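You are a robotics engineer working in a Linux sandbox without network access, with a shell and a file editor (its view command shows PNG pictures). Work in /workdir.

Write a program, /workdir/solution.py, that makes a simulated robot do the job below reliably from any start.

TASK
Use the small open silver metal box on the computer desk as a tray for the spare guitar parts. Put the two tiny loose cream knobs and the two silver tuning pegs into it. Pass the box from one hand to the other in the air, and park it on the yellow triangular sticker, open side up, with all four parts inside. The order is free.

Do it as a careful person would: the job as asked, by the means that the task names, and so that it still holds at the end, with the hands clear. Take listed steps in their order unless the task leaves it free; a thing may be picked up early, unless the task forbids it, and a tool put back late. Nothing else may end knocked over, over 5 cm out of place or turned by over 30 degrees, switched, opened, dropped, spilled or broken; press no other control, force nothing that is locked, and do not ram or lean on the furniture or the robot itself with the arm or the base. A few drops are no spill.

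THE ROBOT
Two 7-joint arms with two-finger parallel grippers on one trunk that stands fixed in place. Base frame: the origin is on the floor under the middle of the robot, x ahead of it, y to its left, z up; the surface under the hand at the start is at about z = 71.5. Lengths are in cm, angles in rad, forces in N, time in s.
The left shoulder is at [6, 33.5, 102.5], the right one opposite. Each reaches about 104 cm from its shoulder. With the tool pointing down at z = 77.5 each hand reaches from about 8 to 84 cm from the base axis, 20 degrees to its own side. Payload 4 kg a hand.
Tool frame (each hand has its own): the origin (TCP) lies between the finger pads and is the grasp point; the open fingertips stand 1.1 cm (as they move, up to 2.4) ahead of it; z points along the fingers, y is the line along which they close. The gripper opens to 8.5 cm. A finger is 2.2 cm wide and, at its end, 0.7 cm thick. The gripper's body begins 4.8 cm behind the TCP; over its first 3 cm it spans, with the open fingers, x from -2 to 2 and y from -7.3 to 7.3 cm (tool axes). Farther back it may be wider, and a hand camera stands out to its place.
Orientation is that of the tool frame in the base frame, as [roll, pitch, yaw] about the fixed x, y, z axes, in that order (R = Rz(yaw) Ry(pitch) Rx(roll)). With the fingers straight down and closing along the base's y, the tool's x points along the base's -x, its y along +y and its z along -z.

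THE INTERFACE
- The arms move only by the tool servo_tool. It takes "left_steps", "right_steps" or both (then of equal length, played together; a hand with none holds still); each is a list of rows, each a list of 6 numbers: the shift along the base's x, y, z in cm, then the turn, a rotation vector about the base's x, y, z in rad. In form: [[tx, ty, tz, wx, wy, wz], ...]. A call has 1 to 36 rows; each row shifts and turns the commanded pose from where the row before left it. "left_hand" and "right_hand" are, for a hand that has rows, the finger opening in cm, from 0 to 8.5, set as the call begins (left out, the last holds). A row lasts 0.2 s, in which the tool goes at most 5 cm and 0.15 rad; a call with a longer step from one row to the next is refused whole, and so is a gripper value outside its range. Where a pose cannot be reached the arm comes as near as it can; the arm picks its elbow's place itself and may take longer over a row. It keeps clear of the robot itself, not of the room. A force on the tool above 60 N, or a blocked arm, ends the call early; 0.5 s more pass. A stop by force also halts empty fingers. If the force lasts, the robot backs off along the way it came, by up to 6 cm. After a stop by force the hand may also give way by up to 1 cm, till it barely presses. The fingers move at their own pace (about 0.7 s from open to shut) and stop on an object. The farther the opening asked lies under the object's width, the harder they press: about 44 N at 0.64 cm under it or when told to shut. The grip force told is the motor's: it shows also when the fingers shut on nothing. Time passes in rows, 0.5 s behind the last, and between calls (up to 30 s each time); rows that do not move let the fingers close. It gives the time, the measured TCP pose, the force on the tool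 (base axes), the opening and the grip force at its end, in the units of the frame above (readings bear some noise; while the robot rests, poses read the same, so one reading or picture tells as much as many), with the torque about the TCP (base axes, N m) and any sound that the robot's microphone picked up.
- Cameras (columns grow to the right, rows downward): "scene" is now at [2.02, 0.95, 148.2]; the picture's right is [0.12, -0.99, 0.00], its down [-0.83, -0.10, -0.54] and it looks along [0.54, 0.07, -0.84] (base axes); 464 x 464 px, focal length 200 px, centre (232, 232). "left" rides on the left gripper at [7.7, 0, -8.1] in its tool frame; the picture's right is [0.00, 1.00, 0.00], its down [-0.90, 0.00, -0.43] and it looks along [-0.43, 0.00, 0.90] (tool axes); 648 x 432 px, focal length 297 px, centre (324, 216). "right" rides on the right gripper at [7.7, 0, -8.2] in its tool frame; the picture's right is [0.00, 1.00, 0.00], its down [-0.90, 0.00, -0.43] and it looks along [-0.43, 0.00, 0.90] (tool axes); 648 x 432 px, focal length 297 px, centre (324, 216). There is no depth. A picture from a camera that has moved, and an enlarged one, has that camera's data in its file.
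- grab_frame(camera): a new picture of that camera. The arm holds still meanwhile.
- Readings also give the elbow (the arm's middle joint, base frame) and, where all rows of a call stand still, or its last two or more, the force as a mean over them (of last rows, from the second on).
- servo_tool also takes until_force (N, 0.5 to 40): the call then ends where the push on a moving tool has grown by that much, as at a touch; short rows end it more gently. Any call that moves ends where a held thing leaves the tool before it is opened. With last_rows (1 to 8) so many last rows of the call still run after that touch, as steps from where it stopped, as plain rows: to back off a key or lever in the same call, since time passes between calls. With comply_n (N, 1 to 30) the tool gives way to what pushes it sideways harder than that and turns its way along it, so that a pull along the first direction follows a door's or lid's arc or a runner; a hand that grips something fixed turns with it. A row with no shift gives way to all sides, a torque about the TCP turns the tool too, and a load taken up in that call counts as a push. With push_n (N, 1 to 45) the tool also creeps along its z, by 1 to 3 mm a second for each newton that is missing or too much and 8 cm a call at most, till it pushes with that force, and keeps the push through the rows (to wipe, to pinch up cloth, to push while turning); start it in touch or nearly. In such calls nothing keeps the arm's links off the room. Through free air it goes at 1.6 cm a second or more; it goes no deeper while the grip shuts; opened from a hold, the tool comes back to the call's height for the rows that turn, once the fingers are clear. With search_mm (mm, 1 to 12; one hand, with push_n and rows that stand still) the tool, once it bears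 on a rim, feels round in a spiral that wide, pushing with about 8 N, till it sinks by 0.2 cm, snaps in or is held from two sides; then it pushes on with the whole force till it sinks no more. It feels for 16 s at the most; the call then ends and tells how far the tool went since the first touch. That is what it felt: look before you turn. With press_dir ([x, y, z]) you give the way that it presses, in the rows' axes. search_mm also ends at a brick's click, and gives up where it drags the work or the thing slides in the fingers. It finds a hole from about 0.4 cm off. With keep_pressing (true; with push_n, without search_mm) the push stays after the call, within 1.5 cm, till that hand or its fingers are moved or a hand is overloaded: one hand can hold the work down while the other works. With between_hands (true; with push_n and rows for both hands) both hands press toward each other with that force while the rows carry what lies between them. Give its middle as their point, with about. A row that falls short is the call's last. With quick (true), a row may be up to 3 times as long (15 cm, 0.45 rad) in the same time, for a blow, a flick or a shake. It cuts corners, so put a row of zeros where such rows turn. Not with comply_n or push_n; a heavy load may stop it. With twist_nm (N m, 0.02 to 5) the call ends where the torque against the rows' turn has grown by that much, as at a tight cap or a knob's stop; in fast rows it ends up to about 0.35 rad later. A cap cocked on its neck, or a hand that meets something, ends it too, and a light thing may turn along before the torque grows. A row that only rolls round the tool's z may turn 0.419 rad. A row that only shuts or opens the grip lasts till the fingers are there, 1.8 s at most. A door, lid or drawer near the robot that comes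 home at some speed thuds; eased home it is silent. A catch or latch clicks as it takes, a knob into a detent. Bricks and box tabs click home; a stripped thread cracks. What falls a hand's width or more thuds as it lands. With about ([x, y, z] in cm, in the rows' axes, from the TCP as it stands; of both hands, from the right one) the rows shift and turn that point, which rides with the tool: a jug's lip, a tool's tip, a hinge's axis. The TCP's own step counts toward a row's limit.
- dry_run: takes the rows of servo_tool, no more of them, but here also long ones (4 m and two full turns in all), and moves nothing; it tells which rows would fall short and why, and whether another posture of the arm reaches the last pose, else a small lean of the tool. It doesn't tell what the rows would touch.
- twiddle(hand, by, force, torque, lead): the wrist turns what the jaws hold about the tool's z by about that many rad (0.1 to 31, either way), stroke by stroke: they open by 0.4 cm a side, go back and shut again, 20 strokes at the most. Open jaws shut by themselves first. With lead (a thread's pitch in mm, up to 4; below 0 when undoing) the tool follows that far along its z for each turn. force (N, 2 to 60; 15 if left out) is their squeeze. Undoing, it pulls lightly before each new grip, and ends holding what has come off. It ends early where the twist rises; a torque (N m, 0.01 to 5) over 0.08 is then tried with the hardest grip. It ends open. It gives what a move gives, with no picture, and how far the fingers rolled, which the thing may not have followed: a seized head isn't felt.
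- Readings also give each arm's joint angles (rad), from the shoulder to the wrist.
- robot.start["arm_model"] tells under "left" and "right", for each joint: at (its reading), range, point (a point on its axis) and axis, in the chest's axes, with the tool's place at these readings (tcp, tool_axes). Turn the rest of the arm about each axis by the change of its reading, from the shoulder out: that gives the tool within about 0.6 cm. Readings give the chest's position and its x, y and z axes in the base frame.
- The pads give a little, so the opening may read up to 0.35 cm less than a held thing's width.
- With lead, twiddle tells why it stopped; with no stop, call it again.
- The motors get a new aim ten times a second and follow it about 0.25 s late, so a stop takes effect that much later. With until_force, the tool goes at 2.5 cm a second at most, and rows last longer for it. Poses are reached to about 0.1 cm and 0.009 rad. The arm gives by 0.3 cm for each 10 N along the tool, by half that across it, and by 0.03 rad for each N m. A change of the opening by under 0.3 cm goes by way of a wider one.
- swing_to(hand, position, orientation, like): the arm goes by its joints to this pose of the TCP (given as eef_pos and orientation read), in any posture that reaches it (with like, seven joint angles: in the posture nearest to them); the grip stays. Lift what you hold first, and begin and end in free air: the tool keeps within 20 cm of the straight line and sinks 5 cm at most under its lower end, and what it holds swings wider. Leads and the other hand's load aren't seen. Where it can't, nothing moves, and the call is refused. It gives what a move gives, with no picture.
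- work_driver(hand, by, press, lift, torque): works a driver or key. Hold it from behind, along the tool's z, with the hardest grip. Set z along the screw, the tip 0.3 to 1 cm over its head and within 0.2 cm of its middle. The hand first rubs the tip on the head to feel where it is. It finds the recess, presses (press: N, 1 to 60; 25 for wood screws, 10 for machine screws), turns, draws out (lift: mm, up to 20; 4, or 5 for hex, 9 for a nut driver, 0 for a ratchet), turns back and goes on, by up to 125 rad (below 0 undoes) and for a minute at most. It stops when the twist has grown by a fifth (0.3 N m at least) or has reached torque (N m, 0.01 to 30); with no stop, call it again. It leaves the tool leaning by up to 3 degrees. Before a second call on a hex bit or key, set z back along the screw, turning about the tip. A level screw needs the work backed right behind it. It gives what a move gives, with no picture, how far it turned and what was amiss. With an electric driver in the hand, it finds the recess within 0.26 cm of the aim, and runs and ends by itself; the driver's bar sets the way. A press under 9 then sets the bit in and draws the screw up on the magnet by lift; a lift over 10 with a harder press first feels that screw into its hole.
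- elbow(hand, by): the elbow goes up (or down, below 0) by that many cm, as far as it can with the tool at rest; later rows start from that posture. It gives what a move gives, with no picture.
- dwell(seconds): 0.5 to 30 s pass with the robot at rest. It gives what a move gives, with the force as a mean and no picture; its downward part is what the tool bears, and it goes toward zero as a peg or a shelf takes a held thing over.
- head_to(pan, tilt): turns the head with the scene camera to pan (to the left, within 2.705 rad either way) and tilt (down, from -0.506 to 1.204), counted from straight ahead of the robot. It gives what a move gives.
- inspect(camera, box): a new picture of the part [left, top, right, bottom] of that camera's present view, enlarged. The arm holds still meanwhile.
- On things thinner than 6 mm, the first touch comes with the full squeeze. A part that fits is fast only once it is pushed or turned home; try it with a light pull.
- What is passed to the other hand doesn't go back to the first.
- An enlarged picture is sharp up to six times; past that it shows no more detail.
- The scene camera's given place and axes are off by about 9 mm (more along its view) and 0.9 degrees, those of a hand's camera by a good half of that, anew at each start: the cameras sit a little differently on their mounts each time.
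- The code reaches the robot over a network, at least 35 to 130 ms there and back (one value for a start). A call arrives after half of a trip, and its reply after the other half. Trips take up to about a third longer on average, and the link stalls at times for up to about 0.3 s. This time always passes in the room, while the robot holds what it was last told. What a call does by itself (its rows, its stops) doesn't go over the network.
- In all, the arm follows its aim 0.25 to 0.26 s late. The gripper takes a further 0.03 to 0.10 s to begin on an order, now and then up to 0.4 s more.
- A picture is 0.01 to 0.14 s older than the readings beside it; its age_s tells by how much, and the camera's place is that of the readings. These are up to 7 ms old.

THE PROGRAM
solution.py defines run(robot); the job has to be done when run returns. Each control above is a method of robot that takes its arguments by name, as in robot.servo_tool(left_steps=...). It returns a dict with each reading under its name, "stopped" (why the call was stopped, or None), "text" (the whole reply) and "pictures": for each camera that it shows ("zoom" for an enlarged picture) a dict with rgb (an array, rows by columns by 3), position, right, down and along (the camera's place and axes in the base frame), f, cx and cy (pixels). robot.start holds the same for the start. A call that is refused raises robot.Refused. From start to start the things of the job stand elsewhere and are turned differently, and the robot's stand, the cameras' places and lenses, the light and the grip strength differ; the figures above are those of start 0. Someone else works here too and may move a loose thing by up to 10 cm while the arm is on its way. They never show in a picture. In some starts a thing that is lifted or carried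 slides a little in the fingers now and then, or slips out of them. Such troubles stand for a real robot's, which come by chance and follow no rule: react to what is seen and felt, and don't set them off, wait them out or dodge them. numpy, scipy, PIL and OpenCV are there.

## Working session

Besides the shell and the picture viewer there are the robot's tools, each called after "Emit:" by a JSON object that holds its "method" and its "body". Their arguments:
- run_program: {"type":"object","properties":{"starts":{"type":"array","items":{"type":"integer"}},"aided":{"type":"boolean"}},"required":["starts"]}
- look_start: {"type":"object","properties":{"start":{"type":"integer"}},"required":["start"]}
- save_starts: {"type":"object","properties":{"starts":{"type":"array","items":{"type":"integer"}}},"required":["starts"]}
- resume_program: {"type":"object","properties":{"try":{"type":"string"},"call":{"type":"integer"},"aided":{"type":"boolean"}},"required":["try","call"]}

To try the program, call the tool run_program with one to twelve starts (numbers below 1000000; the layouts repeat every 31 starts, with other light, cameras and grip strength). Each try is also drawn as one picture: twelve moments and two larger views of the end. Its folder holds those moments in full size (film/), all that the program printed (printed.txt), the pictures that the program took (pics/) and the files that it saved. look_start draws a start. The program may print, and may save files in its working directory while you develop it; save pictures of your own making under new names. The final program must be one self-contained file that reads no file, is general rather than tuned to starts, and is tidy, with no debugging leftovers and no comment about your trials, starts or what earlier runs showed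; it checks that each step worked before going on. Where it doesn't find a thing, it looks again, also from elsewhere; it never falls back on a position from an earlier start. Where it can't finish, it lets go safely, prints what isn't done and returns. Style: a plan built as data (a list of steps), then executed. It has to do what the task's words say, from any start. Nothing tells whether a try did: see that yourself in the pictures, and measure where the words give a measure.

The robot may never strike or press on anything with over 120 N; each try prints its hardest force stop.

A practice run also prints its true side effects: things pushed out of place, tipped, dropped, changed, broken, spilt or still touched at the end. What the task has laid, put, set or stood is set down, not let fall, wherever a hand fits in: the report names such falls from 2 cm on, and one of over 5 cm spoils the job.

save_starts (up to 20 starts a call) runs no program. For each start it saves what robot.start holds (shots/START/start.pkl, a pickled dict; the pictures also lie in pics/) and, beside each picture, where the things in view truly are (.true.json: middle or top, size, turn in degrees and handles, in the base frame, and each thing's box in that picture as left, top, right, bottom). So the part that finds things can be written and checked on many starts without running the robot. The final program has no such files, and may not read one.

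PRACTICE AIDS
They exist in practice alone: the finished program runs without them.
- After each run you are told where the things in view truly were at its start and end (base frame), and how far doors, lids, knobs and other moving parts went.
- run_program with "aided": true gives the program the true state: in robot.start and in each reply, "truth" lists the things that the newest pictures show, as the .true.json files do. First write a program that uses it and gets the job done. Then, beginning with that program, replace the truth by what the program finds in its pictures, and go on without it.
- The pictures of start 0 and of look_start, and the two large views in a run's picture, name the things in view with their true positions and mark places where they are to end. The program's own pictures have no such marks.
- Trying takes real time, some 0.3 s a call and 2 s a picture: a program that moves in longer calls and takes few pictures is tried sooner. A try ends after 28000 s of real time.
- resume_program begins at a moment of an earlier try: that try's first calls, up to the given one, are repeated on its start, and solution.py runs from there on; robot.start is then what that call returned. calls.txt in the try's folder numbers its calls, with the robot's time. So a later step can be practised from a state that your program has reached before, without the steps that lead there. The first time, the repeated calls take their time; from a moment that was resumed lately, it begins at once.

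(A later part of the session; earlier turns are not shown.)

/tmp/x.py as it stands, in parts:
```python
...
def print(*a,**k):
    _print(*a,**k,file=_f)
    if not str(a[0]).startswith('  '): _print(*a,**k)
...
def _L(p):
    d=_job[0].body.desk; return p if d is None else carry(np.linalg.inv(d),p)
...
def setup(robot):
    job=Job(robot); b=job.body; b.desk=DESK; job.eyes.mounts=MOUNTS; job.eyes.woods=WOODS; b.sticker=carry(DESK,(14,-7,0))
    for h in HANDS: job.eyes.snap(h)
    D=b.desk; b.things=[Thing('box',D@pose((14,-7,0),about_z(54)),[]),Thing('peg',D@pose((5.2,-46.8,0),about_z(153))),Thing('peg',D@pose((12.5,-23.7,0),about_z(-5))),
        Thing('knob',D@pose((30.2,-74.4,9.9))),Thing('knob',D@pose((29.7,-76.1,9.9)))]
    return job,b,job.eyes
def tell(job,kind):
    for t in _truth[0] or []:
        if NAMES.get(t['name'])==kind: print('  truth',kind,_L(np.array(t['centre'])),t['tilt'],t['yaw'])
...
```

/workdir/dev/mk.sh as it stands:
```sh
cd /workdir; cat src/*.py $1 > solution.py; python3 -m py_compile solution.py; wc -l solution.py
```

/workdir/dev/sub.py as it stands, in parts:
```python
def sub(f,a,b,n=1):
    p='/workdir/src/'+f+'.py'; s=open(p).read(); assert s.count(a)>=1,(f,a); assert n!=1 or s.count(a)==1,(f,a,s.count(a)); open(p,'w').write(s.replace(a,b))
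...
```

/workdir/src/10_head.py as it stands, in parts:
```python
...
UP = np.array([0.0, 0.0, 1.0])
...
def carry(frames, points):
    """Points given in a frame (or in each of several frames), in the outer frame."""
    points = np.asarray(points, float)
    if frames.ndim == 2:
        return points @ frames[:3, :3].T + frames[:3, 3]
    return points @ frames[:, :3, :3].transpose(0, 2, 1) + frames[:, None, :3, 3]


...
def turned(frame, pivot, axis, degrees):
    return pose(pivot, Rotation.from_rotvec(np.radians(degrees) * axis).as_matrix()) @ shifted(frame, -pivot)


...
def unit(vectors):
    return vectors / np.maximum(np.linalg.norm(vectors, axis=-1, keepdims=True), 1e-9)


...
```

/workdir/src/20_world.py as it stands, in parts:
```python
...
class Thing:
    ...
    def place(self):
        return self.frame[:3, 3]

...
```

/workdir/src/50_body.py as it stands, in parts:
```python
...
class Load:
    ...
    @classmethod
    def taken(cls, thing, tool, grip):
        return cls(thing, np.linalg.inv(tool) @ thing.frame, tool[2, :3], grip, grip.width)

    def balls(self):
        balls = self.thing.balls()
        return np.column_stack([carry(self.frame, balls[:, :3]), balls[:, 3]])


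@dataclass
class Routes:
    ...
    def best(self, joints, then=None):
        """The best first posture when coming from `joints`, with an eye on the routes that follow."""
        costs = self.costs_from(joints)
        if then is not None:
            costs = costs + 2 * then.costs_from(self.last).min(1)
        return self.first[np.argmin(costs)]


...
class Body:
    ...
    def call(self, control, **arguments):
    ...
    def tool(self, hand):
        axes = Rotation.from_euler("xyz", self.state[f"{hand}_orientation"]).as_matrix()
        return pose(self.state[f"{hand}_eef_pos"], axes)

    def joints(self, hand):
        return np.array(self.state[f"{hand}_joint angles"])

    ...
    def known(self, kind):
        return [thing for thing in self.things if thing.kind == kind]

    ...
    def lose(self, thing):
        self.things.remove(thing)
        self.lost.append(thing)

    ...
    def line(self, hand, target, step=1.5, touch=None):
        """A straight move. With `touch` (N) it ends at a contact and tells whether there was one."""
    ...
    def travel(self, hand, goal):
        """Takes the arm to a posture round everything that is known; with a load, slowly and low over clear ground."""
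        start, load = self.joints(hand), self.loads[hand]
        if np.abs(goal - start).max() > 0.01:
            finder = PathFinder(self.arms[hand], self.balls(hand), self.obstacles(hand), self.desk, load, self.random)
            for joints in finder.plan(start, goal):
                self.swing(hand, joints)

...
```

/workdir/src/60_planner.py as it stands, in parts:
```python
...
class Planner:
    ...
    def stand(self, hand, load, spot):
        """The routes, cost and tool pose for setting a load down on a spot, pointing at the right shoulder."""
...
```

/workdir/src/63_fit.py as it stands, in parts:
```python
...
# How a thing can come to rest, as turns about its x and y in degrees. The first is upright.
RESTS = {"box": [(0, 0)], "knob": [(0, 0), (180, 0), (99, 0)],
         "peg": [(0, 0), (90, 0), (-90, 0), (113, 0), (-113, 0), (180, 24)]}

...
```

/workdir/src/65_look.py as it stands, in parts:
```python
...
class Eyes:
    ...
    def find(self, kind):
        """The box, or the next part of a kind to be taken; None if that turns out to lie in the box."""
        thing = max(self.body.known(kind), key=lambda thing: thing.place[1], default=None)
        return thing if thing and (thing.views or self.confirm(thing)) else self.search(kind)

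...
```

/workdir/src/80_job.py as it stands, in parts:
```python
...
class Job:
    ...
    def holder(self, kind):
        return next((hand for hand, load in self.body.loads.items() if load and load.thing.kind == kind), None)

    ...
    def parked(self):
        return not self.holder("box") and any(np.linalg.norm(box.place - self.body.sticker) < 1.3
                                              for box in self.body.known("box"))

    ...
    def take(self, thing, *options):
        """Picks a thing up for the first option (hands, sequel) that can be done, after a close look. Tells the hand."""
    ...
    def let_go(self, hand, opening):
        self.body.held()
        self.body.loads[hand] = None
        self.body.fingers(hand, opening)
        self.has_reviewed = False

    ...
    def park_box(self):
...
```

```bash
cd /workdir && cat src/80_job*; cat dev/trace.py dev/pre38.py dev/x3.py
```

```text
# ---------------------------------------------------------------- the job

class Job:
    """The actions of the plan and the tests of their results. Each action can be begun again after trouble."""

    def __init__(self, robot):
        self.body = Body(robot)
        self.planner = Planner(self.body)
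        self.eyes = Eyes(self.body)
        self.has_passed = self.has_reviewed = False

    def holder(self, kind):
        return next((hand for hand, load in self.body.loads.items() if load and load.thing.kind == kind), None)

    def in_the_way(self):
        return [thing for thing in self.body.things
                if thing.kind != "box" and np.linalg.norm(thing.place - self.body.sticker) < 7]

    # Tests.

    def surveyed(self):
        return self.body.sticker is not None

    def nothing_fallen(self):
        return not self.body.fallen

    def sticker_free(self):
        return self.parked() or self.holder("box") or not self.in_the_way()

    def passed(self):
        return self.has_passed

    def parked(self):
        return not self.holder("box") and any(np.linalg.norm(box.place - self.body.sticker) < 1.3
                                              for box in self.body.known("box"))

    def stowed(self, kind, count):
        return sum(part.kind == kind for part in self.body.contents) >= count

    def reviewed(self):
        return self.has_reviewed

    def hands_clear(self):
        body = self.body
        return not body.held() and all(np.linalg.norm(body.tool(hand)[:3, 3] - thing.place) > 20
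                                       for hand in HANDS for thing in body.things)

    # Parts of actions.

    def close_on(self, hand, thing, way, grip):
        """Feels its way from a standoff to a grasp, shuts the fingers and checks that they hold the thing."""
        body = self.body
        passed = sum(1 for _ in itertools.takewhile(lambda tool: body.feel(hand, tool, 0.5, touch=5) < 0.45, way[1:]))
        blocked = passed < len(way) - 1
        if not blocked:
            body.fingers(hand, 0)
        width = body.opening(hand)
        if blocked or not grip.width - 0.4 < width < grip.width + 0.7:
            if thing not in body.held():
                body.lose(thing)
            body.fingers(hand, grip.opening)
            for tool in way[passed::-1]:
                body.line(hand, tool)
            raise Trouble(f"the {hand} hand " + ("was blocked" if blocked else f"shut to {width:.2f} cm")
                          + f" at the {thing.kind}")
        body.loads[hand] = Load.taken(thing, way[-1], grip)
        body.loads[hand].width = width

    def take(self, thing, *options):
        """Picks a thing up for the first option (hands, sequel) that can be done, after a close look. Tells the hand."""
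        body = self.body
        for _ in range(4):
            picks = (self.planner.pick(thing, *option, scooping) for scooping in (False, True) for option in options)
            pick = next(filter(None, picks), None)
            if pick is None:
                body.lose(thing)
                raise Trouble(f"no way to take the {thing.kind}")
            hand, grip, before = pick.hand, pick.grip, thing.frame
            body.rest(OTHER[hand])
            body.fingers(hand, min(grip.opening, body.opening(hand)))
            body.travel(hand, pick.posture)
            body.fingers(hand, grip.opening)
            if self.eyes.check(hand, thing) is False:
                raise Trouble(f"the {thing.kind} is no longer where it was seen")
            if grip.axis is None:
                change = pose(carry(thing.frame, grip.point) - carry(before, grip.point))
            else:
                change = thing.frame @ np.linalg.inv(before)
            if close(pick.way_in[-1], change @ pick.way_in[-1], 0.5, 0.1):
                self.close_on(hand, thing, change @ pick.way_in, grip)
                for near in body.things:
                    if np.linalg.norm(near.place - thing.place) < 5:
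                        near.views = []
                for tool in change @ pick.way_out:
                    body.line(hand, tool, step=0.8)
                return hand
        raise Trouble(f"the {thing.kind} does not stay in place")

    def let_go(self, hand, opening):
        self.body.held()
        self.body.loads[hand] = None
        self.body.fingers(hand, opening)
        self.has_reviewed = False

    def set_down(self, hand, choose):
        """Stands a load on the desk, at the tool pose that a method of the planner chooses."""
        body, eyes, load = self.body, self.eyes, self.body.loads[hand]
        thing = load.thing
        routes, _, tool = choose(hand, load)
        if tool is None:
            raise Trouble(f"no room to set the {thing.kind} down")
        body.rest(OTHER[hand])
        body.travel(hand, routes.best(body.joints(hand)))
        body.line(hand, shifted(tool, 3 * UP))
        if body.feel(hand, shifted(tool, -UP), step=0.25, touch=3) > (2 if thing.kind == "box" else 3):
            body.line(hand, shifted(tool, HOVER * UP))
            if thing.kind == "box" and eyes.look(OTHER[hand], *eyes.looks_at(thing.place, 26)[0][1:]):
                eyes.check_box_in(hand)
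            raise Trouble(f"the {thing.kind} met something above the desk")
        self.let_go(hand, load.grip.opening)
        thing.frame, thing.views = tool @ load.frame, []
        body.line(hand, backed(body.tool(hand), STANDOFF))
        eyes.confirm(thing, hand)

    def put_aside(self, kinds=("knob", "peg")):
        for kind in kinds:
            if self.holder(kind):
                self.set_down(self.holder(kind), self.planner.aside)

    # Actions.

    def look_around(self):
        self.eyes.survey()

    def find_fallen(self):
        self.eyes.search(self.body.fallen.pop())

    def free_sticker(self):
        self.put_aside()
        for part in self.in_the_way()[:1]:
            self.take(part, (HANDS, self.planner.aside))
            self.put_aside()

    def pass_box(self):
        """Where the giver cannot take the box as it stands, it is first set down in a better place."""
        body, planner = self.body, self.planner
        giver, taker = "right", "left"
        self.put_aside()
        if not self.holder("box"):
            self.take(self.eyes.find("box"), ([giver], planner.meeting), (HANDS, planner.aside))
        if self.holder("box") != giver:
            return self.put_aside(["box"])
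        load = body.loads[giver]
        body.rest(taker)
        routes, _, take = planner.meeting(giver, load)
        if take is None:
            self.put_aside(["box"])
            raise Trouble("no place to pass the box")
        body.travel(giver, routes.best(body.joints(giver)))
        planned = body.tool(giver) @ load.frame @ take.tool
        routes = body.routes(taker, [backed(planned, STANDOFF), planned], body.other_arm(taker))
        if not len(routes):
            raise Trouble("the box is out of the other hand's reach")
        body.fingers(taker, take.grip.opening)
        taken = Load.taken(Thing("box", np.eye(4)), take.tool, take.grip)
        body.travel(taker, routes.best(body.joints(taker), planner.park(taker, taken)[0] or None))
        self.eyes.check_box_in(giver)
        tool = body.tool(giver) @ load.frame @ take.tool
        if not close(planned, tool, 1.2, 0.12):
            raise Trouble(f"the box has slid in the {giver} hand")
        body.held()
        self.close_on(taker, load.thing, [backed(tool, back) for back in (STANDOFF, STANDOFF / 2, 0)], take.grip)
        self.let_go(giver, load.grip.opening)
        self.has_passed = True
        body.line(giver, backed(body.tool(giver), STANDOFF))
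        self.eyes.check_box_in(taker)

    def park_box(self):
        self.put_aside()
        if not self.holder("box"):
            box = self.eyes.find("box")
            if self.parked():
                return
            self.take(box, (["left"], self.planner.park))
        self.set_down(self.holder("box"), self.planner.park)

    def stow(self, kind, _):
        """Puts a part into the box. A hand that cannot reach in there sets it down for the other one."""
        body, planner, eyes = self.body, self.planner, self.eyes
        box, hand = eyes.find("box"), self.holder(kind)
        if not hand:
            self.put_aside()
            part = eyes.find(kind)
            if part is None:
                return
            hand = self.take(part, (HANDS, planner.drop), (HANDS, planner.aside))
        load = body.loads[hand]
        routes, _, tool = planner.drop(hand, load)
        if tool is None:
            return self.put_aside()
        before = box.frame
        body.rest(OTHER[hand])
        body.travel(hand, routes.best(body.joints(hand)))
        if eyes.check(hand, box) is False or not close(before, box.frame, 0.6, 0.1):
            raise Trouble("the box is no longer where it was parked")
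        tool = box.frame @ np.linalg.inv(before) @ tool
        body.line(hand, shifted(tool, (HOVER - 0.5) * UP))
        body.feel(hand, tool, step=0.5, touch=2.5)
        if body.held() and load.thing.bottom() - box.place[2] > FLOOR + 2:
            body.line(hand, shifted(tool, HOVER * UP), step=0.8)
            box.views = []
            self.put_aside()
            raise Trouble(f"the {kind} was stopped above the box's floor")
        self.let_go(hand, load.width + RELEASE)
        part = load.thing
        part.views, part.frame = [], shifted(part.frame, (box.place[2] + FLOOR - part.bottom()) * UP)
        body.line(hand, shifted(tool, HOVER * UP), step=0.8)
        eyes.check_stowed(hand, part, box)
        if not eyes.confirm(box, hand) or not inside(box, part):
            part.views = []
            raise Trouble(f"the box was gone from under the {kind}")
        body.stow(part, box)

    def review(self):
        """Looks from well away at the box, and round it for any part that was not seen to lie in it."""
        body, eyes = self.body, self.eyes
        box = eyes.find("box")
        views = eyes.look_from(eyes.looks_at(box.place, 36))
        if not views or not eyes.check(views[-1].hand, box):
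            raise Trouble("the box was not seen where it was parked")
        for kind in {part.kind for part in body.contents if not part.views}:
            score, stray = eyes.pick_out_near(kind, views, box.place, STRAY + 2)
            if score > SURE[kind]:
                body.contents.remove(next(part for part in body.contents if part.kind == kind and not part.views))
                body.things.append(stray)
                raise Trouble(f"a {kind} lies beside the box")
        self.has_reviewed = True

    def clear_hands(self):
        """Takes both hands away, after setting down whatever they still hold."""
        self.put_aside(["knob", "peg", "box"])
        for hand in HANDS:
            self.body.rest(hand)


@dataclass(frozen=True)
class Step:
    name: str
    action: Callable
    done: Callable
    arguments: tuple = ()
    needs: Callable = Job.surveyed


PLAN = [
    Step("find the desk and the things on it", Job.look_around, Job.surveyed, needs=lambda job: True),
    Step("find what has slipped out of a hand", Job.find_fallen, Job.nothing_fallen),
    Step("take parts off the sticker", Job.free_sticker, Job.sticker_free),
    Step("pass the box from the right hand to the left", Job.pass_box, Job.passed),
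    Step("park the box on the sticker", Job.park_box, Job.parked, needs=Job.passed),
    Step("put the first knob into the box", Job.stow, Job.stowed, ("knob", 1), Job.parked),
    Step("put the second knob into the box", Job.stow, Job.stowed, ("knob", 2), Job.parked),
    Step("put the first peg into the box", Job.stow, Job.stowed, ("peg", 1), Job.parked),
    Step("put the second peg into the box", Job.stow, Job.stowed, ("peg", 2), Job.parked),
    Step("look the result over", Job.review, Job.reviewed, needs=Job.parked),
    Step("take the hands away", Job.clear_hands, Job.hands_clear),
]
ATTEMPTS = 8


def run(robot):
    """Always works on the first step that is not done, so that what has come undone is done again."""
    job, attempts = Job(robot), Counter()

    def undone():
        return [step for step in PLAN if not (step.needs(job) and step.done(job, *step.arguments))]

    while step := next((step for step in undone() if step.needs(job) and attempts[step] < ATTEMPTS), None):
        attempts[step] += 1
        try:
            step.action(job, *step.arguments)
        except Trouble as trouble:
            print(f"trouble in '{step.name}': {trouble}")
    for step in undone():
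        print("not done:", step.name)
    if not undone():
        print("the box stands on the sticker with all four parts in it")


import pickle, time as _time, sys as _sys
_f=open('trace.txt','w',buffering=1); _print=print; LOG=[]; _job=[]; _n=[0]; _truth=[None]; _sc=[]
def print(*a,**k):
    _print(*a,**k,file=_f)
    if not str(a[0]).startswith('  '): _print(*a,**k)
np.set_printoptions(precision=2,suppress=True,linewidth=170)
NAMES={'open pedal shell':'box','spare guitar knob':'knob','spare tuning peg':'peg'}
def _L(p):
    d=_job[0].body.desk; return p if d is None else carry(np.linalg.inv(d),p)
_call=Body.call
def _traced(self,control,**k):
    try: r=_call(self,control,**k)
    except Trouble:
        print('  REFUSED',control,k.get('hand'),np.array(k.get('like',0)),'from',self.joints(k.get('hand','left'))); raise
    _n[0]+=1
    if r.get('pictures') and 'truth' in r: _truth[0]=r['truth']
    if 'left_eef_pos' in r:
        h=k.get('hand') or('left' if 'left_steps' in k else 'right'); T=self.tool(h)
        snd=[v for kk,v in r.items() if 'sound' in kk or 'heard' in kk]
        print(f"    #{_n[0]} t{r['time_s']} {control[:5]} {h[0]} {_L(T[:3,3])} az{heading(T[:3,2]):.0f} t{np.degrees(np.arccos(min(1,-T[2,2]))):.0f} w{r[h+'_width']} F{np.linalg.norm(r[h+'_contact_force']):.1f} {snd or ''} {'STOP '+str(r['stopped'])[-60:] if r['stopped'] else ''}")
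    return r
Body.call=_traced
_snap=Eyes.snap
def _sn(s,hand,*a):
    v=_snap(s,hand,*a); b=s.body
    fr=_sys._getframe(1); tag=fr.f_code.co_name
    LOG.append(dict(n=_n[0],tag=tag,cam=hand,zoom=bool(a),focal=v.focal,centre=v.centre,told=v.told,truth=_truth[0],desk=b.desk,
        things=[(t.kind,t.frame) for t in b.things],contents=[(t.kind,t.frame) for t in b.contents],loads={h:l and(l.thing.kind,l.frame,l.width) for h,l in b.loads.items()},
        st={k:x for k,x in b.state.items() if k not in('pictures','text','truth','arm_model')}))
    return v
Eyes.snap=_sn
_fit=fit
def fit(*a,**k):
    r=_fit(*a,**k); _sc.append((round(float(r[1]),2),r[0])); return r
def _err(t,seen=None):
    c=[x for l in LOG[::-1] for x in(l['truth'] or []) if NAMES.get(x['name'])==t.kind] if seen else [x for x in _truth[0] or [] if NAMES.get(x['name'])==t.kind]
    if not c: return ''
    bl=t.balls(); P=carry(t.frame,bl[:,:3]); mid=carry(t.frame,(0,0,{'box':1.8,'knob':.9,'peg':1.5}[t.kind]))
    x=min(c,key=lambda x:np.linalg.norm(mid-x['centre'])); dy=heading(t.frame[:3,0])-x['yaw']-(90 if t.kind=='box' else 0); m=180 if t.kind=='box' else 360
    return f"err{mid-x['centre']}"+('' if t.kind=='knob' else f" yaw{(dy+m/2)%m-m/2:.0f}")+f" lean{lean(t.frame):.0f}/{x['tilt']}"
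def _wrap(name,show):
    f=getattr(Eyes,name)
    def g(s,*a,**k):
        n=len(_sc); t0=_time.process_time(); r=f(s,*a,**k); print(f'  {name} #{_n[0]}',[x[0] for x in _sc[n:]],show(s,r,[x[1] for x in _sc[n:]],*a),f'{_time.process_time()-t0:.0f}s'); return r
    setattr(Eyes,name,g)
_wrap('pick_out',lambda s,r,F,kind,*a:f'{kind} {r[0]:.2f} '+(f'{_L(r[1].place)} {_err(r[1],1)}' if r[1] else ''))
_wrap('pick_out_inside',lambda s,r,F,kind,*a:f'{kind} {r}')
_wrap('check',lambda s,r,F,h,t:f'{t.kind} {r} {_L(t.place)} {_err(t)}')
_wrap('check_box_in',lambda s,r,F,h:f'{F[0].kind} moved{(np.linalg.inv(LOG[-1]["loads"][h][1])@np.linalg.inv(s.body.tool(h))@F[0].frame)[:3,3]} {_err(F[0])}')
_wrap('check_stowed',lambda s,r,F,h,t,b:f'{t.kind} seen={bool(t.views)} {carry(np.linalg.inv(b.frame),t.place)} {_err(t)}')
def _sv(s,r,F):
    m=[t['centre'] for t in s.body.robot.start.get('truth',[]) if t['name']=='wireless microphone']
    return f"desk {s.body.desk[:3,3]} yaw{heading(s.body.desk[:3,0]):.1f} true {m and(m[0][0]-8.2,m[0][1]+40.4)} sticker {_L(s.body.sticker)} {s.mounts} {s.woods}"
_wrap('survey',_sv)
_ji=Job.__init__
def _j(s,r): _ji(s,r); _job.append(s)
Job.__init__=_j
_run=run
def run(robot):
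    try: _run(robot)
    finally:
        print('cpu',round(_time.process_time()),'sim',_job[0].body.state['time_s']); _f.close(); e=_job[0].eyes
        pickle.dump(dict(log=LOG,mounts=e.mounts,woods=e.woods,desk=e.body.desk),open('log.pkl','wb'))
DESK=np.array([[0.9999939076577904, 0.003490651415223735, 0.0, 40.05712805242274], [-0.003490651415223735, 0.9999939076577904, 0.0, 40.12765105592236], [0.0, 0.0, 1.0, 71.50186698346457], [0.0, 0.0, 0.0, 1.0]])
MOUNTS={h:np.array(v) for h,v in {'left': [0.05529265177913632, -0.17606425791426833, 0.738904752790169, -0.002100042758002433, 0.0031790565765765252, 0.008814321197682582], 'right': [-0.4979393058662896, 0.18373751508012587, -0.2426642331457521, 0.006116986324274101, 0.007462313890977188, -0.0017863854857512332]}.items()}
WOODS={'left': 0.8937758505344391, 'right': 0.8969798292982039}
def setup(robot):
    job=Job(robot); b=job.body; b.desk=DESK; job.eyes.mounts=MOUNTS; job.eyes.woods=WOODS; b.sticker=carry(DESK,(14,-7,0))
    for h in HANDS: job.eyes.snap(h)
    D=b.desk; b.things=[Thing('box',D@pose((14,-7,0),about_z(54)),[]),Thing('peg',D@pose((5.2,-46.8,0),about_z(153))),Thing('peg',D@pose((12.5,-23.7,0),about_z(-5))),
        Thing('knob',D@pose((30.2,-74.4,9.9))),Thing('knob',D@pose((29.7,-76.1,9.9)))]
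    return job,b,job.eyes
def tell(job,kind):
    for t in _truth[0] or []:
        if NAMES.get(t['name'])==kind: print('  truth',kind,_L(np.array(t['centre'])),t['tilt'],t['yaw'])
def fetch(job,kind,thing=None):
    for i in range(4):
        try:
            if job.holder(kind): return job.holder(kind)
            t=thing if thing in job.body.things and (thing.views or job.eyes.confirm(thing)) else job.eyes.search(kind)
            thing=t; tell(job,kind)
            return job.take(t,(HANDS,job.planner.drop),(HANDS,job.planner.aside))
        except Trouble as tr: print('trouble',tr); tell(job,kind)
def drops(job,kind,thing,spots):
    b=job.body
    for x,y,h in spots:
        hand=fetch(job,kind,thing)
        if not hand: print('GAVE UP'); return
        try:
            load=b.loads[hand]; thing=load.thing
            r,_,T=job.planner.stand(hand,load,carry(b.desk,ground([(x,y,0)])[0]+h*UP))
            if T is None: print('no spot',x,y); continue
            b.rest(OTHER[hand]); b.travel(hand,r.best(b.joints(hand))); b.line(hand,T)
            job.let_go(hand,3.5); b.lose(thing); b.lost=b.lost[-1:]; b.call('dwell',seconds=1); print('dropped',kind,x,y,h)
        except Trouble as tr: print('trouble',tr)
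    return fetch(job,kind,thing)
def until(job,kind,n):
    for i in range(5):
        if job.stowed(kind,n): return
        try: job.stow(kind,n)
        except Trouble as tr: print('trouble',tr)
```

```bash
cd /workdir && cat dev/ds2.py dev/k3.py dev/sub.py; cat dev/t52.py; ls runs | tail -20; grep -h "pick_out.*box\|check_box_in\|check #.* box" runs/015*/trace.txt | cut -c1-150 | head -50
```

```text
"""views of runs logged by trace.py"""
exec(open('/workdir/dev/ds.py').read())
def views2(run,nums=None,tags=None):
    d=glob.glob(f'/workdir/runs/{run}')[0]; P=pickle.load(open(d+'/log.pkl','rb')); V=[]
    F=sorted(f for f in glob.glob(d+'/pics/*.png') if 'scene' not in f and '/000_' not in f); F=sorted(F,key=lambda f:int(os.path.basename(f).split('_')[0]))[-len(P['log']):]
    for l,f in zip(P['log'],F):
        if nums and l['n'] not in nums or tags and l['tag'] not in tags: continue
        rgb=cv2.imread(f)[...,::-1].copy()
        st=l['st']; sol=[s.within(P['desk']) for s in FURNITURE[1:]]
        for h in HANDS: sol+=hand_solids(tool_of(st,h),st[h+'_width'])
        v=View(rgb,l['focal'],l['centre'],l['told'],l['cam'],Obstacles(sol)).mount(P['mounts'][l['cam']]); v.wood=P['woods'][l['cam']]
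        v.n=l['n']; v.tag=l['tag']; v.truth=l['truth'] or []; v.things=true_things(v.truth); v.desk=P['desk']; v.st=st; v.log=l; v.belief=[Thing(k,f) for k,f in l['things']]; V.append(v)
    return V
def label(im,s): cv2.putText(im,s,(5,20),0,.6,(255,255,0),2); return im
exec(open('/workdir/dev/ds2.py').read())
run=sys.argv[1]; kind=sys.argv[2]; ims=[]
for v in views2(run,nums=[int(a) for a in sys.argv[3:]]):
    im=v.rgb[...,::-1].copy()
    for t in v.belief:
        if t.kind==kind: im=dots(v,t,im=im,step=.3 if kind=='box' else .12)
    ims.append(label(cv2.resize(im,(648,432)),f'{v.n} {v.hand}'))
ims+=[0*ims[0]]*(len(ims)%2)
cv2.imwrite('/tmp/k1.png',np.vstack([np.hstack(ims[k:k+2]) for k in range(0,len(ims),2)]))
def sub(f,a,b,n=1):
    p='/workdir/src/'+f+'.py'; s=open(p).read(); assert s.count(a)>=1,(f,a); assert n!=1 or s.count(a)==1,(f,a,s.count(a)); open(p,'w').write(s.replace(a,b))
def between(f,a,b,new):
    p='/workdir/src/'+f+'.py'; s=open(p).read(); i=s.index(a); j=s.index(b,i) if b else len(s); open(p,'w').write(s[:i]+new+s[j:])
exec(open('wd.py').read())
j,b,p=world(int(sys.argv[1])); print(b.desk[:3,3]); K=b.known('knob'); b.things.remove(K[1]); k=K[0]
O=Obstacles(b.furniture())
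for y in(6.6,8.2,10,12,14,17,19,22):
  row=[]
  for x in(0,1,2,3,4,5,6):
    k.frame=pose(carry(b.desk@MONITOR,(x,y,9.9)))
    if O.distance(k.place+.9*UP)<.6: row.append(' '*17); continue
    t0=time.process_time(); s='-'
    for sc in(False,True):
        pk=p.pick(k,['right'],ANY,sc)
        if pk:
            T=pk.way_in[-1]; s=('S' if sc else 'n')+desc(T)[2:-1]+f"{O.clearance(T,hand_balls(pk.grip.opening)[hand_balls(2)[:,3]>0]):4.1f}"; break
    row.append(f'{s:13}{time.process_time()-t0:2.0f}s|')
  print(f'{y:4}',''.join(row),flush=True)
009_start40
009_start42
009_start43
009_start44
009_start45
009_start51
010_start38
011_start38
012_start38
013_start38
014_start38
015_start35
015_start41
015_start47
015_start54
015_start58
015_start70
016_start38
017_start38
018_start38
  pick_out #43 [1.07] box 1.07 [  4.21 -41.53   0.  ] err[ 0.02 -0.11  0.  ] yaw-0 lean0/0 3s
  check #48 [1.2, 1.14] box True [  4.22 -41.52   0.  ] err[ 0.03 -0.11  0.  ] yaw-0 lean0/0 1s
  check_box_in #59 [1.01] box moved[ 0.   -0.09  0.1 ] err[-0.05  0.05  0.16] yaw-0 lean1/0 0s
  check_box_in #65 [1.18] box moved[-0.1   0.   -0.17] err[-0.03 -0.14  0.  ] yaw-0 lean2/0 0s
  check #81 [0.91, 0.91] box True [ 8.74 -4.86  0.1 ] err[0.18 0.04 0.  ] yaw-0 lean0/0 0s
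  check #104 [0.28] box False [ 8.74 -4.86  0.1 ] err[0.18 0.04 0.  ] yaw-0 lean0/0 0s
  pick_out #126 [1.02] box 0.95 [ 8.65 -4.95  0.  ] err[ 0.09 -0.05 -0.1 ] yaw-0 lean0/0 0s
  check #140 [1.29, 1.08] box True [ 8.66 -4.94  0.  ] err[ 0.1  -0.04 -0.1 ] yaw-0 lean0/0 1s
  check #146 [1.26, 1.11] box True [ 8.67 -4.93  0.  ] err[ 0.11 -0.03 -0.1 ] yaw-0 lean0/0 1s
  check #178 [1.1, 1.12] box True [ 8.67 -4.92  0.  ] err[ 0.11 -0.02 -0.1 ] yaw-0 lean0/0 1s
  check #184 [0.99, 1.12] box True [ 8.69 -4.9   0.  ] err[ 0.13 -0.1  -0.1 ] yaw-0 lean0/0 1s
  check #199 [1.13, 1.12] box True [ 8.67 -4.92  0.  ] err[ 0.11 -0.12 -0.1 ] yaw-0 lean0/0 1s
  check #205 [1.13, 1.12] box True [ 8.65 -4.93  0.  ] err[ 0.09 -0.13 -0.1 ] yaw-0 lean0/0 1s
  check #231 [1.16, 1.11] box True [ 8.65 -4.93  0.  ] err[ 0.09 -0.13 -0.1 ] yaw-0 lean0/0 1s
  check #237 [1.22, 1.1] box True [ 8.65 -4.94  0.  ] err[ 0.09 -0.15 -0.1 ] yaw-0 lean0/0 1s
  check #244 [0.87, 1.07] box True [ 8.66 -4.95  0.  ] err[ 0.1  -0.15 -0.1 ] yaw-0 lean0/0 1s
  pick_out #35 [1.15] box 1.15 [  8.63 -28.35   0.  ] err[0.13 0.05 0.  ] yaw0 lean0/0 3s
  check #37 [1.43, 1.15] box True [  8.62 -28.36   0.  ] err[0.12 0.04 0.  ] yaw0 lean0/0 1s
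  check_box_in #46 [1.26] box moved[-0.09  0.   -0.06] err[-0.12 -0.08 -0.06] yaw-0 lean1/0 0s
  check_box_in #52 [0.96] box moved[-0.29 -0.    0.07] err[ 0.06 -0.   -0.03] yaw0 lean0/0 0s
  check #65 [1.01, 1.01] box True [14.1  -6.47  0.1 ] err[0.2  0.13 0.  ] yaw0 lean0/0 0s
  check #92 [1.13, 1.03] box True [14.13 -6.5   0.1 ] err[0.23 0.1  0.  ] yaw0 lean0/0 0s
  check #98 [1.15, 1.06] box True [14.1  -6.53  0.1 ] err[0.2  0.07 0.  ] yaw0 lean0/0 1s
  check #136 [1.2, 1.05] box True [14.09 -6.56  0.1 ] err[0.19 0.04 0.  ] yaw-0 lean0/0 1s
  check #142 [1.22, 1.05] box True [14.08 -6.58  0.1 ] err[0.18 0.02 0.  ] yaw-0 lean0/0 1s
  check #155 [1.2, 1.07] box True [14.08 -6.6   0.1 ] err[0.18 0.   0.  ] yaw-0 lean0/0 1s
  check #161 [1.19, 1.09] box True [14.07 -6.59  0.1 ] err[0.17 0.01 0.  ] yaw0 lean0/0 1s
  check #176 [1.14, 1.1] box True [14.06 -6.6   0.1 ] err[0.16 0.   0.  ] yaw0 lean0/0 1s
  check #182 [1.14, 1.11] box True [14.07 -6.6   0.1 ] err[0.17 0.   0.  ] yaw-0 lean0/0 1s
  check #189 [1.06, 1.12] box True [14.05 -6.6   0.1 ] err[0.15 0.   0.  ] yaw0 lean0/0 1s
  pick_out #35 [1.0] box 1.00 [  8.86 -37.25   0.  ] err[-0.04  0.05  0.02] yaw-0 lean0/0 3s
  check #40 [1.13, 1.01] box True [  8.87 -37.23   0.  ] err[-0.03  0.07  0.02] yaw0 lean0/0 1s
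  check_box_in #51 [0.98] box moved[-0.   -0.11 -0.07] err[0.04 0.02 0.17] yaw-0 lean1/0 0s
  check_box_in #57 [0.97] box moved[ 0.21  0.   -0.19] err[-0.02  0.04 -0.  ] yaw-0 lean1/0 0s
  check #69 [1.14, 1.14] box True [  5.4  -10.29   0.1 ] err[-0.1   0.01  0.02] yaw-0 lean0/0 0s
  check #92 [1.12, 1.12] box True [  5.41 -10.27   0.1 ] err[-0.09  0.03  0.02] yaw-0 lean0/0 1s
  check #98 [1.11, 1.11] box True [  5.41 -10.25   0.1 ] err[-0.09  0.05  0.02] yaw-0 lean0/0 1s
  check #129 [1.16, 1.12] box True [  5.43 -10.24   0.1 ] err[-0.07  0.06  0.02] yaw-0 lean0/0 1s
  check #135 [1.12, 1.12] box True [  5.43 -10.24   0.1 ] err[-0.07  0.06  0.02] yaw-0 lean0/0 1s
  check #149 [1.46, 1.19] box True [  5.41 -10.26   0.1 ] err[-0.09  0.04  0.02] yaw-0 lean0/0 1s
  check #155 [1.45, 1.23] box True [  5.39 -10.28   0.1 ] err[-0.11  0.02  0.02] yaw0 lean0/0 1s
  check #179 [1.26, 1.24] box True [  5.39 -10.3    0.1 ] err[-0.11  0.    0.02] yaw-0 lean0/0 1s
  check #185 [1.31, 1.24] box True [  5.39 -10.29   0.1 ] err[-0.11  0.01  0.02] yaw-0 lean0/0 1s
  check #194 [1.1, 1.24] box True [  5.38 -10.29   0.1 ] err[-0.12  0.01  0.02] yaw0 lean0/0 1s
  pick_out #32 [1.2] box 1.20 [ 10.42 -27.08   0.  ] err[0.02 0.02 0.01] yaw-0 lean0/0 3s
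  check #35 [1.4, 1.2] box True [ 10.42 -27.06   0.  ] err[0.02 0.04 0.01] yaw-0 lean0/0 1s
  check_box_in #44 [1.22] box moved[-0.   -0.    0.02] err[-0.06  0.05  0.12] yaw-0 lean1/0 0s
  check_box_in #50 [0.94] box moved[-0.53 -0.   -0.53] err[ 0.34  0.25 -0.37] yaw-0 lean1/0 0s
  check #63 [1.21, 1.21] box True [13.58 -7.14  0.1 ] err[-0.02  0.06  0.01] yaw0 lean0/0 0s
  check #89 [1.09, 1.04] box True [13.65 -7.23  0.1 ] err[ 0.05 -0.03  0.01] yaw1 lean0/0 0s
```

```bash
cd /workdir && cat > /tmp/e.py <<'EOF'
exec(open('/workdir/dev/sub.py').read())
sub('50_body','''    def taken(cls, thing, tool, grip):
        return cls(thing, np.linalg.inv(tool) @ thing.frame, tool[2, :3], grip, grip.width)
''','''    def taken(cls, thing, tool, grip):
        """The pads turn a thing square to themselves. A box is carried upright, however it lay."""
        frame = np.linalg.inv(tool) @ thing.frame
        if grip.axis:
            axis = frame[:3, :3] @ grip.axis
            spin = np.cross(axis, (0, np.sign(axis[1]), 0))
            frame = turned(frame, carry(frame, grip.point), unit(spin), np.degrees(np.arcsin(np.linalg.norm(spin))))
        return cls(thing, frame, frame[:3, 2] if thing.kind == "box" else tool[2, :3], grip, grip.width)
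''')
sub('63_fit','''RESTS = {"box": [(0, 0)], "knob": [(0, 0), (180, 0), (99, 0)],
''','''RESTS = {"box": [(0, 0)] + [(s * x, s * y) for x, y in ((14, 0), (27, 0), (0, 9), (0, 17), (12, 8), (12, -8))
                            for s in (-1, 1)],
         "knob": [(0, 0), (180, 0), (99, 0)],
''')
EOF
python3 /tmp/e.py
cat > /tmp/r.py <<'EOF'
def _run(robot):
    job,b,e=setup(robot); job.has_passed=True
    for off in [(0,0),(1.5,2.0),(-3.5,-0.5)]:
        for i in range(4):
            try:
                if not job.holder('box'): job.take(e.find('box'),(['left'],job.planner.park))
                break
            except Trouble as tr: print('trouble',tr); tell(job,'box')
        if not job.holder('box'): print('GAVE UP'); return
        try:
            load=b.loads['left']; thing=load.thing
            peg=max(b.known('peg'),key=lambda t:t.place[1]); print('peg',_L(peg.place)); b.things.remove(peg)
            r,_,T=job.planner.stand('left',load,peg.place*(1,1,0)+(off[0],off[1],b.desk[2,3]+4.3))
            b.things.append(peg)
            if T is None: print('no spot'); continue
            b.travel('left',r.best(b.joints('left'))); b.line('left',T)
            job.let_go('left',8.5); b.lose(thing); b.lost=b.lost[-1:]; b.call('dwell',seconds=1); print('dropped',off)
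        except Trouble as tr: print('trouble',tr)
        for i in range(4):
            try:
                if job.parked(): break
                job.park_box(); tell(job,'box')
            except Trouble as tr: print('trouble',tr); tell(job,'box'); tell(job,'peg')
        peg=max(b.known('peg'),key=lambda t:t.place[1]); peg.views=[]
        try: e.find('peg'); tell(job,'peg')
        except Trouble as tr: print('trouble',tr)
EOF
cat dev/pre38.py dev/trace.py dev/x3.py /tmp/r.py > /tmp/x.py; sh dev/mk.sh /tmp/x.py
```

```text
2340 solution.py
```

Emit:
{"method": "resume_program", "body": {"try": "009_start38", "call": 118, "aided": true}}

```text
start 38: the program ran to its end; ended at 1683 s after 479 calls; force stops 0; side effects: none; picture: runs/019_start38/film.png
truly, at the start (base frame, cm): spare guitar knob middle [70.3, -34.4, 82.3], turned -90.0 degrees; open pedal shell middle [46.3, 1.9, 73.3], turned 98.0 degrees; spare guitar knob middle [69.8, -36.0, 82.3], turned -90.0 degrees; spare tuning peg middle [44.3, 18.7, 73.0], turned 14.0 degrees; spare tuning peg middle [45.2, -6.8, 73.0], turned 153.0 degrees; triangle sticker middle [55.1, 33.2, 71.5], turned -90.0 degrees; wireless microphone middle [48.2, -0.4, 91.1], turned -90.0 degrees; alt key middle [61.1, 21.3, 73.6], slid to -0.0 (shut 0.0, open 0.3); function key middle [61.0, 23.6, 73.6], slid to -0.0 (shut 0.0, open 0.3); control key middle [60.9, 25.9, 73.6], slid to -0.0 (shut 0.0, open 0.3); letter z key middle [62.9, 22.1, 73.7], slid to -0.0 (shut 0.0, open 0.3); letter x key middle [62.9, 20.3, 73.7], slid to -0.0 (shut 0.0, open 0.3); shift key middle [62.8, 25.0, 73.7], slid to -0.0 (shut 0.0, open 0.3); letter c key middle [63.0, 18.4, 73.7], slid to -0.0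 (shut 0.0, open 0.3); space key middle [61.3, 14.5, 73.5], slid to -0.0 (shut 0.0, open 0.3); letter v key middle [63.1, 16.6, 73.7], slid to -0.0 (shut 0.0, open 0.3)
truly, at the end (base frame, cm): spare guitar knob middle [70.2, -34.4, 82.3], turned -61.0 degrees; open pedal shell middle [54.2, 14.4, 75.2], turned 163.0 degrees; spare guitar knob middle [69.7, -36.4, 82.3], turned -88.0 degrees; spare tuning peg middle [52.5, 16.3, 73.0], turned -5.0 degrees; spare tuning peg middle [45.2, -6.8, 73.0], turned 153.0 degrees; triangle sticker middle [55.1, 33.1, 71.5], turned -90.0 degrees; pen cap middle [68.7, -31.7, 80.4], turned -36.0 degrees; ballpoint pen middle [71.5, -28.0, 80.4], turned -36.0 degrees; square monitor screen middle [76.4, -32.2, 100.7], turned to -0.2 degrees (shut -2.0, open 15.0); guitar pick middle [64.7, -23.0, 80.1], turned 10.0 degrees; guitar pick middle [63.5, -39.8, 80.1], turned -20.0 degrees; guitar pick middle [67.1, -20.1, 80.1], turned -70.0 degrees; square monitor middle [78.7, -34.3, 88.5], turned -126.0 degrees; microphone boom middle [49.1, -23.3, 95.0], turned to -0.0 degrees (shut 0.0, open 40.0); egg shaker middle [65.4, -25.9, 73.9], turned -90.0 degrees; headphones middle [80.2, -27.1, 108.7], turned -126.0 degrees
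truly, parts that move: alt key slides from 0 (shut) to 3 (open) mm: -0 at the start, -0 to -0 on the way, -0 at the end; function key slides from 0 (shut) to 3 (open) mm: -0 at the start, -0 to -0 on the way, -0 at the end; control key slides from 0 (shut) to 3 (open) mm: -0 at the start, -0 to -0 on the way, -0 at the end; letter z key slides from 0 (shut) to 3 (open) mm: -0 at the start, -0 to -0 on the way, -0 at the end; letter x key slides from 0 (shut) to 3 (open) mm: -0 at the start, -0 to -0 on the way, -0 at the end; shift key slides from 0 (shut) to 3 (open) mm: -0 at the start, -0 to -0 on the way, -0 at the end; letter c key slides from 0 (shut) to 3 (open) mm: -0 at the start, -0 to -0 on the way, -0 at the end; space key slides from 0 (shut) to 3 (open) mm: -0 at the start, -0 to -0 on the way, -0 at the end
peg [ 12.5 -23.7   0. ]
dropped (0, 0)
trouble no way to take the box
trouble no way to take the box
trouble no way to take the box
trouble no way to take the box
trouble the peg was not found
trouble no way to take the box
trouble no way to take the box
trouble no way to take the box
trouble the box was not found
GAVE UP
cpu 432 sim 1683.2
```

```bash
cd /workdir && grep -v '^    #' runs/019_start38/trace.txt | cut -c1-200 | head -50
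```

```text
  check #7 [1.08, 1.08] box True [13.99 -7.    0.  ] err[ 0.13 -0.02 -0.1 ] yaw0 lean0/0 1s
  check #9 [1.29, 1.14] box True [13.92 -7.01  0.  ] err[ 0.06 -0.03 -0.1 ] yaw0 lean0/0 1s
peg [ 12.5 -23.7   0. ]
dropped (0, 0)
  pick_out #25 [1.03] box 1.03 [ 14.31 -25.24   1.51] err[ 0.33  0.07 -0.44] yaw-4 lean14/21 2s
trouble no way to take the box
  truth box [ 14.23 -25.68   3.7 ] 21 163.0
  truth peg [ 12.53 -23.78   1.5 ] 0 -5.0
  truth peg [  5.31 -46.91   1.5 ] 0 153.0
  pick_out #29 [0.97] box 0.91 [ 14.28 -25.21   1.51] err[ 0.31  0.1  -0.44] yaw-5 lean14/21 2s
trouble no way to take the box
  truth box [ 14.23 -25.68   3.7 ] 21 163.0
  truth peg [ 12.53 -23.78   1.5 ] 0 -5.0
  truth peg [  5.31 -46.91   1.5 ] 0 153.0
  pick_out #33 [1.0] box 0.86 [ 14.33 -25.21   1.51] err[ 0.35  0.1  -0.44] yaw-4 lean14/21 2s
trouble no way to take the box
  truth box [ 14.23 -25.68   3.7 ] 21 163.0
  truth peg [ 12.53 -23.78   1.5 ] 0 -5.0
  truth peg [  5.31 -46.91   1.5 ] 0 153.0
  pick_out #37 [0.99] box 0.80 [ 14.31 -25.21   1.51] err[ 0.33  0.1  -0.44] yaw-4 lean14/21 2s
  pick_out #42 [0.96, 0.96] box 0.77 [ 14.24 -25.28   1.51] err[ 0.27  0.03 -0.44] yaw-4 lean14/21 3s
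  pick_out #46 [1.0] box 0.81 [ 14.31 -25.19   1.51] err[ 0.34  0.13 -0.44] yaw-4 lean14/21 2s
trouble no way to take the box
  truth box [ 14.23 -25.68   3.7 ] 21 163.0
  truth peg [ 12.53 -23.78   1.5 ] 0 -5.0
  truth peg [  5.31 -46.91   1.5 ] 0 153.0
  check #49 [0.27] peg False [ 12.5 -23.7   0. ] err[-0.03  0.08  0.  ] yaw-0 lean0/0 0s
  pick_out #58 [0.21, 0.23, 0.21, 0.19, 0.3] peg 0.30 [ 12.35 -10.52   1.38] err[-1.49 13.   -0.7 ] yaw-74 lean113/0 15s
  pick_out #65 [0.3, 0.16, 0.29, 0.29, 0.23] peg 0.30 [ 22.24 -20.9    3.83] err[10.32  1.61  1.74] yaw-149 lean113/0 12s
  pick_out #74 [0.2, 0.21, 0.17, 0.37, 0.27] peg 0.37 [ 19.48 -24.75   2.15] err[ 8.29 -1.65  0.65] yaw69 lean90/0 17s
  pick_out #81 [0.23, 0.24, 0.26] peg 0.26 [ 18.69 -24.36   2.67] err[ 7.48 -0.99  0.58] yaw78 lean113/0 10s
  pick_out #90 [0.44, 0.23, 0.32, 0.32, 0.14, 0.16] peg 0.44 [ 12.83 -87.32   2.17] err[  7.53 -38.94   0.67] yaw22 lean90/0 16s
  pick_out #99 [0.2, 0.19] peg 0.20 [ 12.62 -87.92   0.87] err[  6.25 -39.86  -0.63] yaw65 lean90/0 4s
  pick_out #105 [0.05, 0.25, 0.26, 0.21, 0.03] peg 0.26 [ 23.08 -14.26   2.56] err[10.59  9.48  2.56] yaw167 lean0/0 8s
  pick_out #117 [0.38, 0.12, 0.12, 0.09, 0.29] peg 0.38 [ 23.36 -62.68   9.37] err[ 19.35 -16.48   7.87] yaw92 lean90/0 13s
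  pick_out #128 [0.27, 0.27] peg 0.27 [ 23.6  -62.9    9.88] err[ 19.55 -16.48   7.8 ] yaw99 lean113/0 7s
  pick_out #139 [0.14, 0.04, 0.06, 0.13, 0.07] peg 0.14 [ 15.06 -25.67   1.38] err[ 1.35 -2.61 -0.7 ] yaw-54 lean113/0 13s
  pick_out #152 [0.39, 0.3, 0.26, 0.38, 0.31] peg 0.39 [ 13.33 -20.29   2.35] err[ 0.58  2.93 -0.52] yaw72 lean156/0 9s
  pick_out #158 [0.2, 0.25] peg 0.25 [ 17.14 -17.76   0.  ] err[4.63 6.01 0.  ] yaw-84 lean0/0 6s
  pick_out #174 [0.32, 0.15, 0.02, 0.16, 0.05] peg 0.32 [ 23.67 -63.78   9.88] err[ 19.59 -17.46   7.8 ] yaw95 lean113/0 14s
trouble the peg was not found
  pick_out #180 [0.95] box 0.71 [ 14.28 -25.2    1.51] err[ 0.31  0.11 -0.44] yaw-4 lean14/21 2s
  pick_out #184 [0.88, 0.88] box 0.66 [ 14.24 -25.32   1.51] err[ 0.27 -0.   -0.44] yaw-4 lean14/21 4s
  pick_out #188 [0.97] box 0.73 [ 14.28 -25.23   1.51] err[ 0.31  0.08 -0.44] yaw-4 lean14/21 2s
  pick_out #192 [0.92, 0.91] box 0.68 [ 14.27 -25.28   1.51] err[ 0.3   0.03 -0.44] yaw-5 lean14/21 3s
  pick_out #197 [0.83, 0.38, 0.27] box 0.62 [ 14.54 -25.28   1.51] err[ 0.57  0.03 -0.44] yaw-5 lean14/21 4s
  pick_out #201 [0.92, 0.92] box 0.69 [ 14.28 -25.24   1.51] err[ 0.3   0.07 -0.44] yaw-4 lean14/21 4s
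  pick_out #205 [0.84] box 0.63 [ 14.3  -25.35   1.51] err[ 0.33 -0.03 -0.44] yaw-4 lean14/21 1s
  pick_out #209 [0.91, 0.91] box 0.68 [ 14.26 -25.26   1.51] err[ 0.28  0.05 -0.44] yaw-4 lean14/21 4s
  pick_out #215 [0.72, 0.3, 0.16, 0.09] box 0.72 [ 15.08 -25.35   0.8 ] err[ 1.23  0.11 -1.15] yaw-12 lean14/21 5s
```

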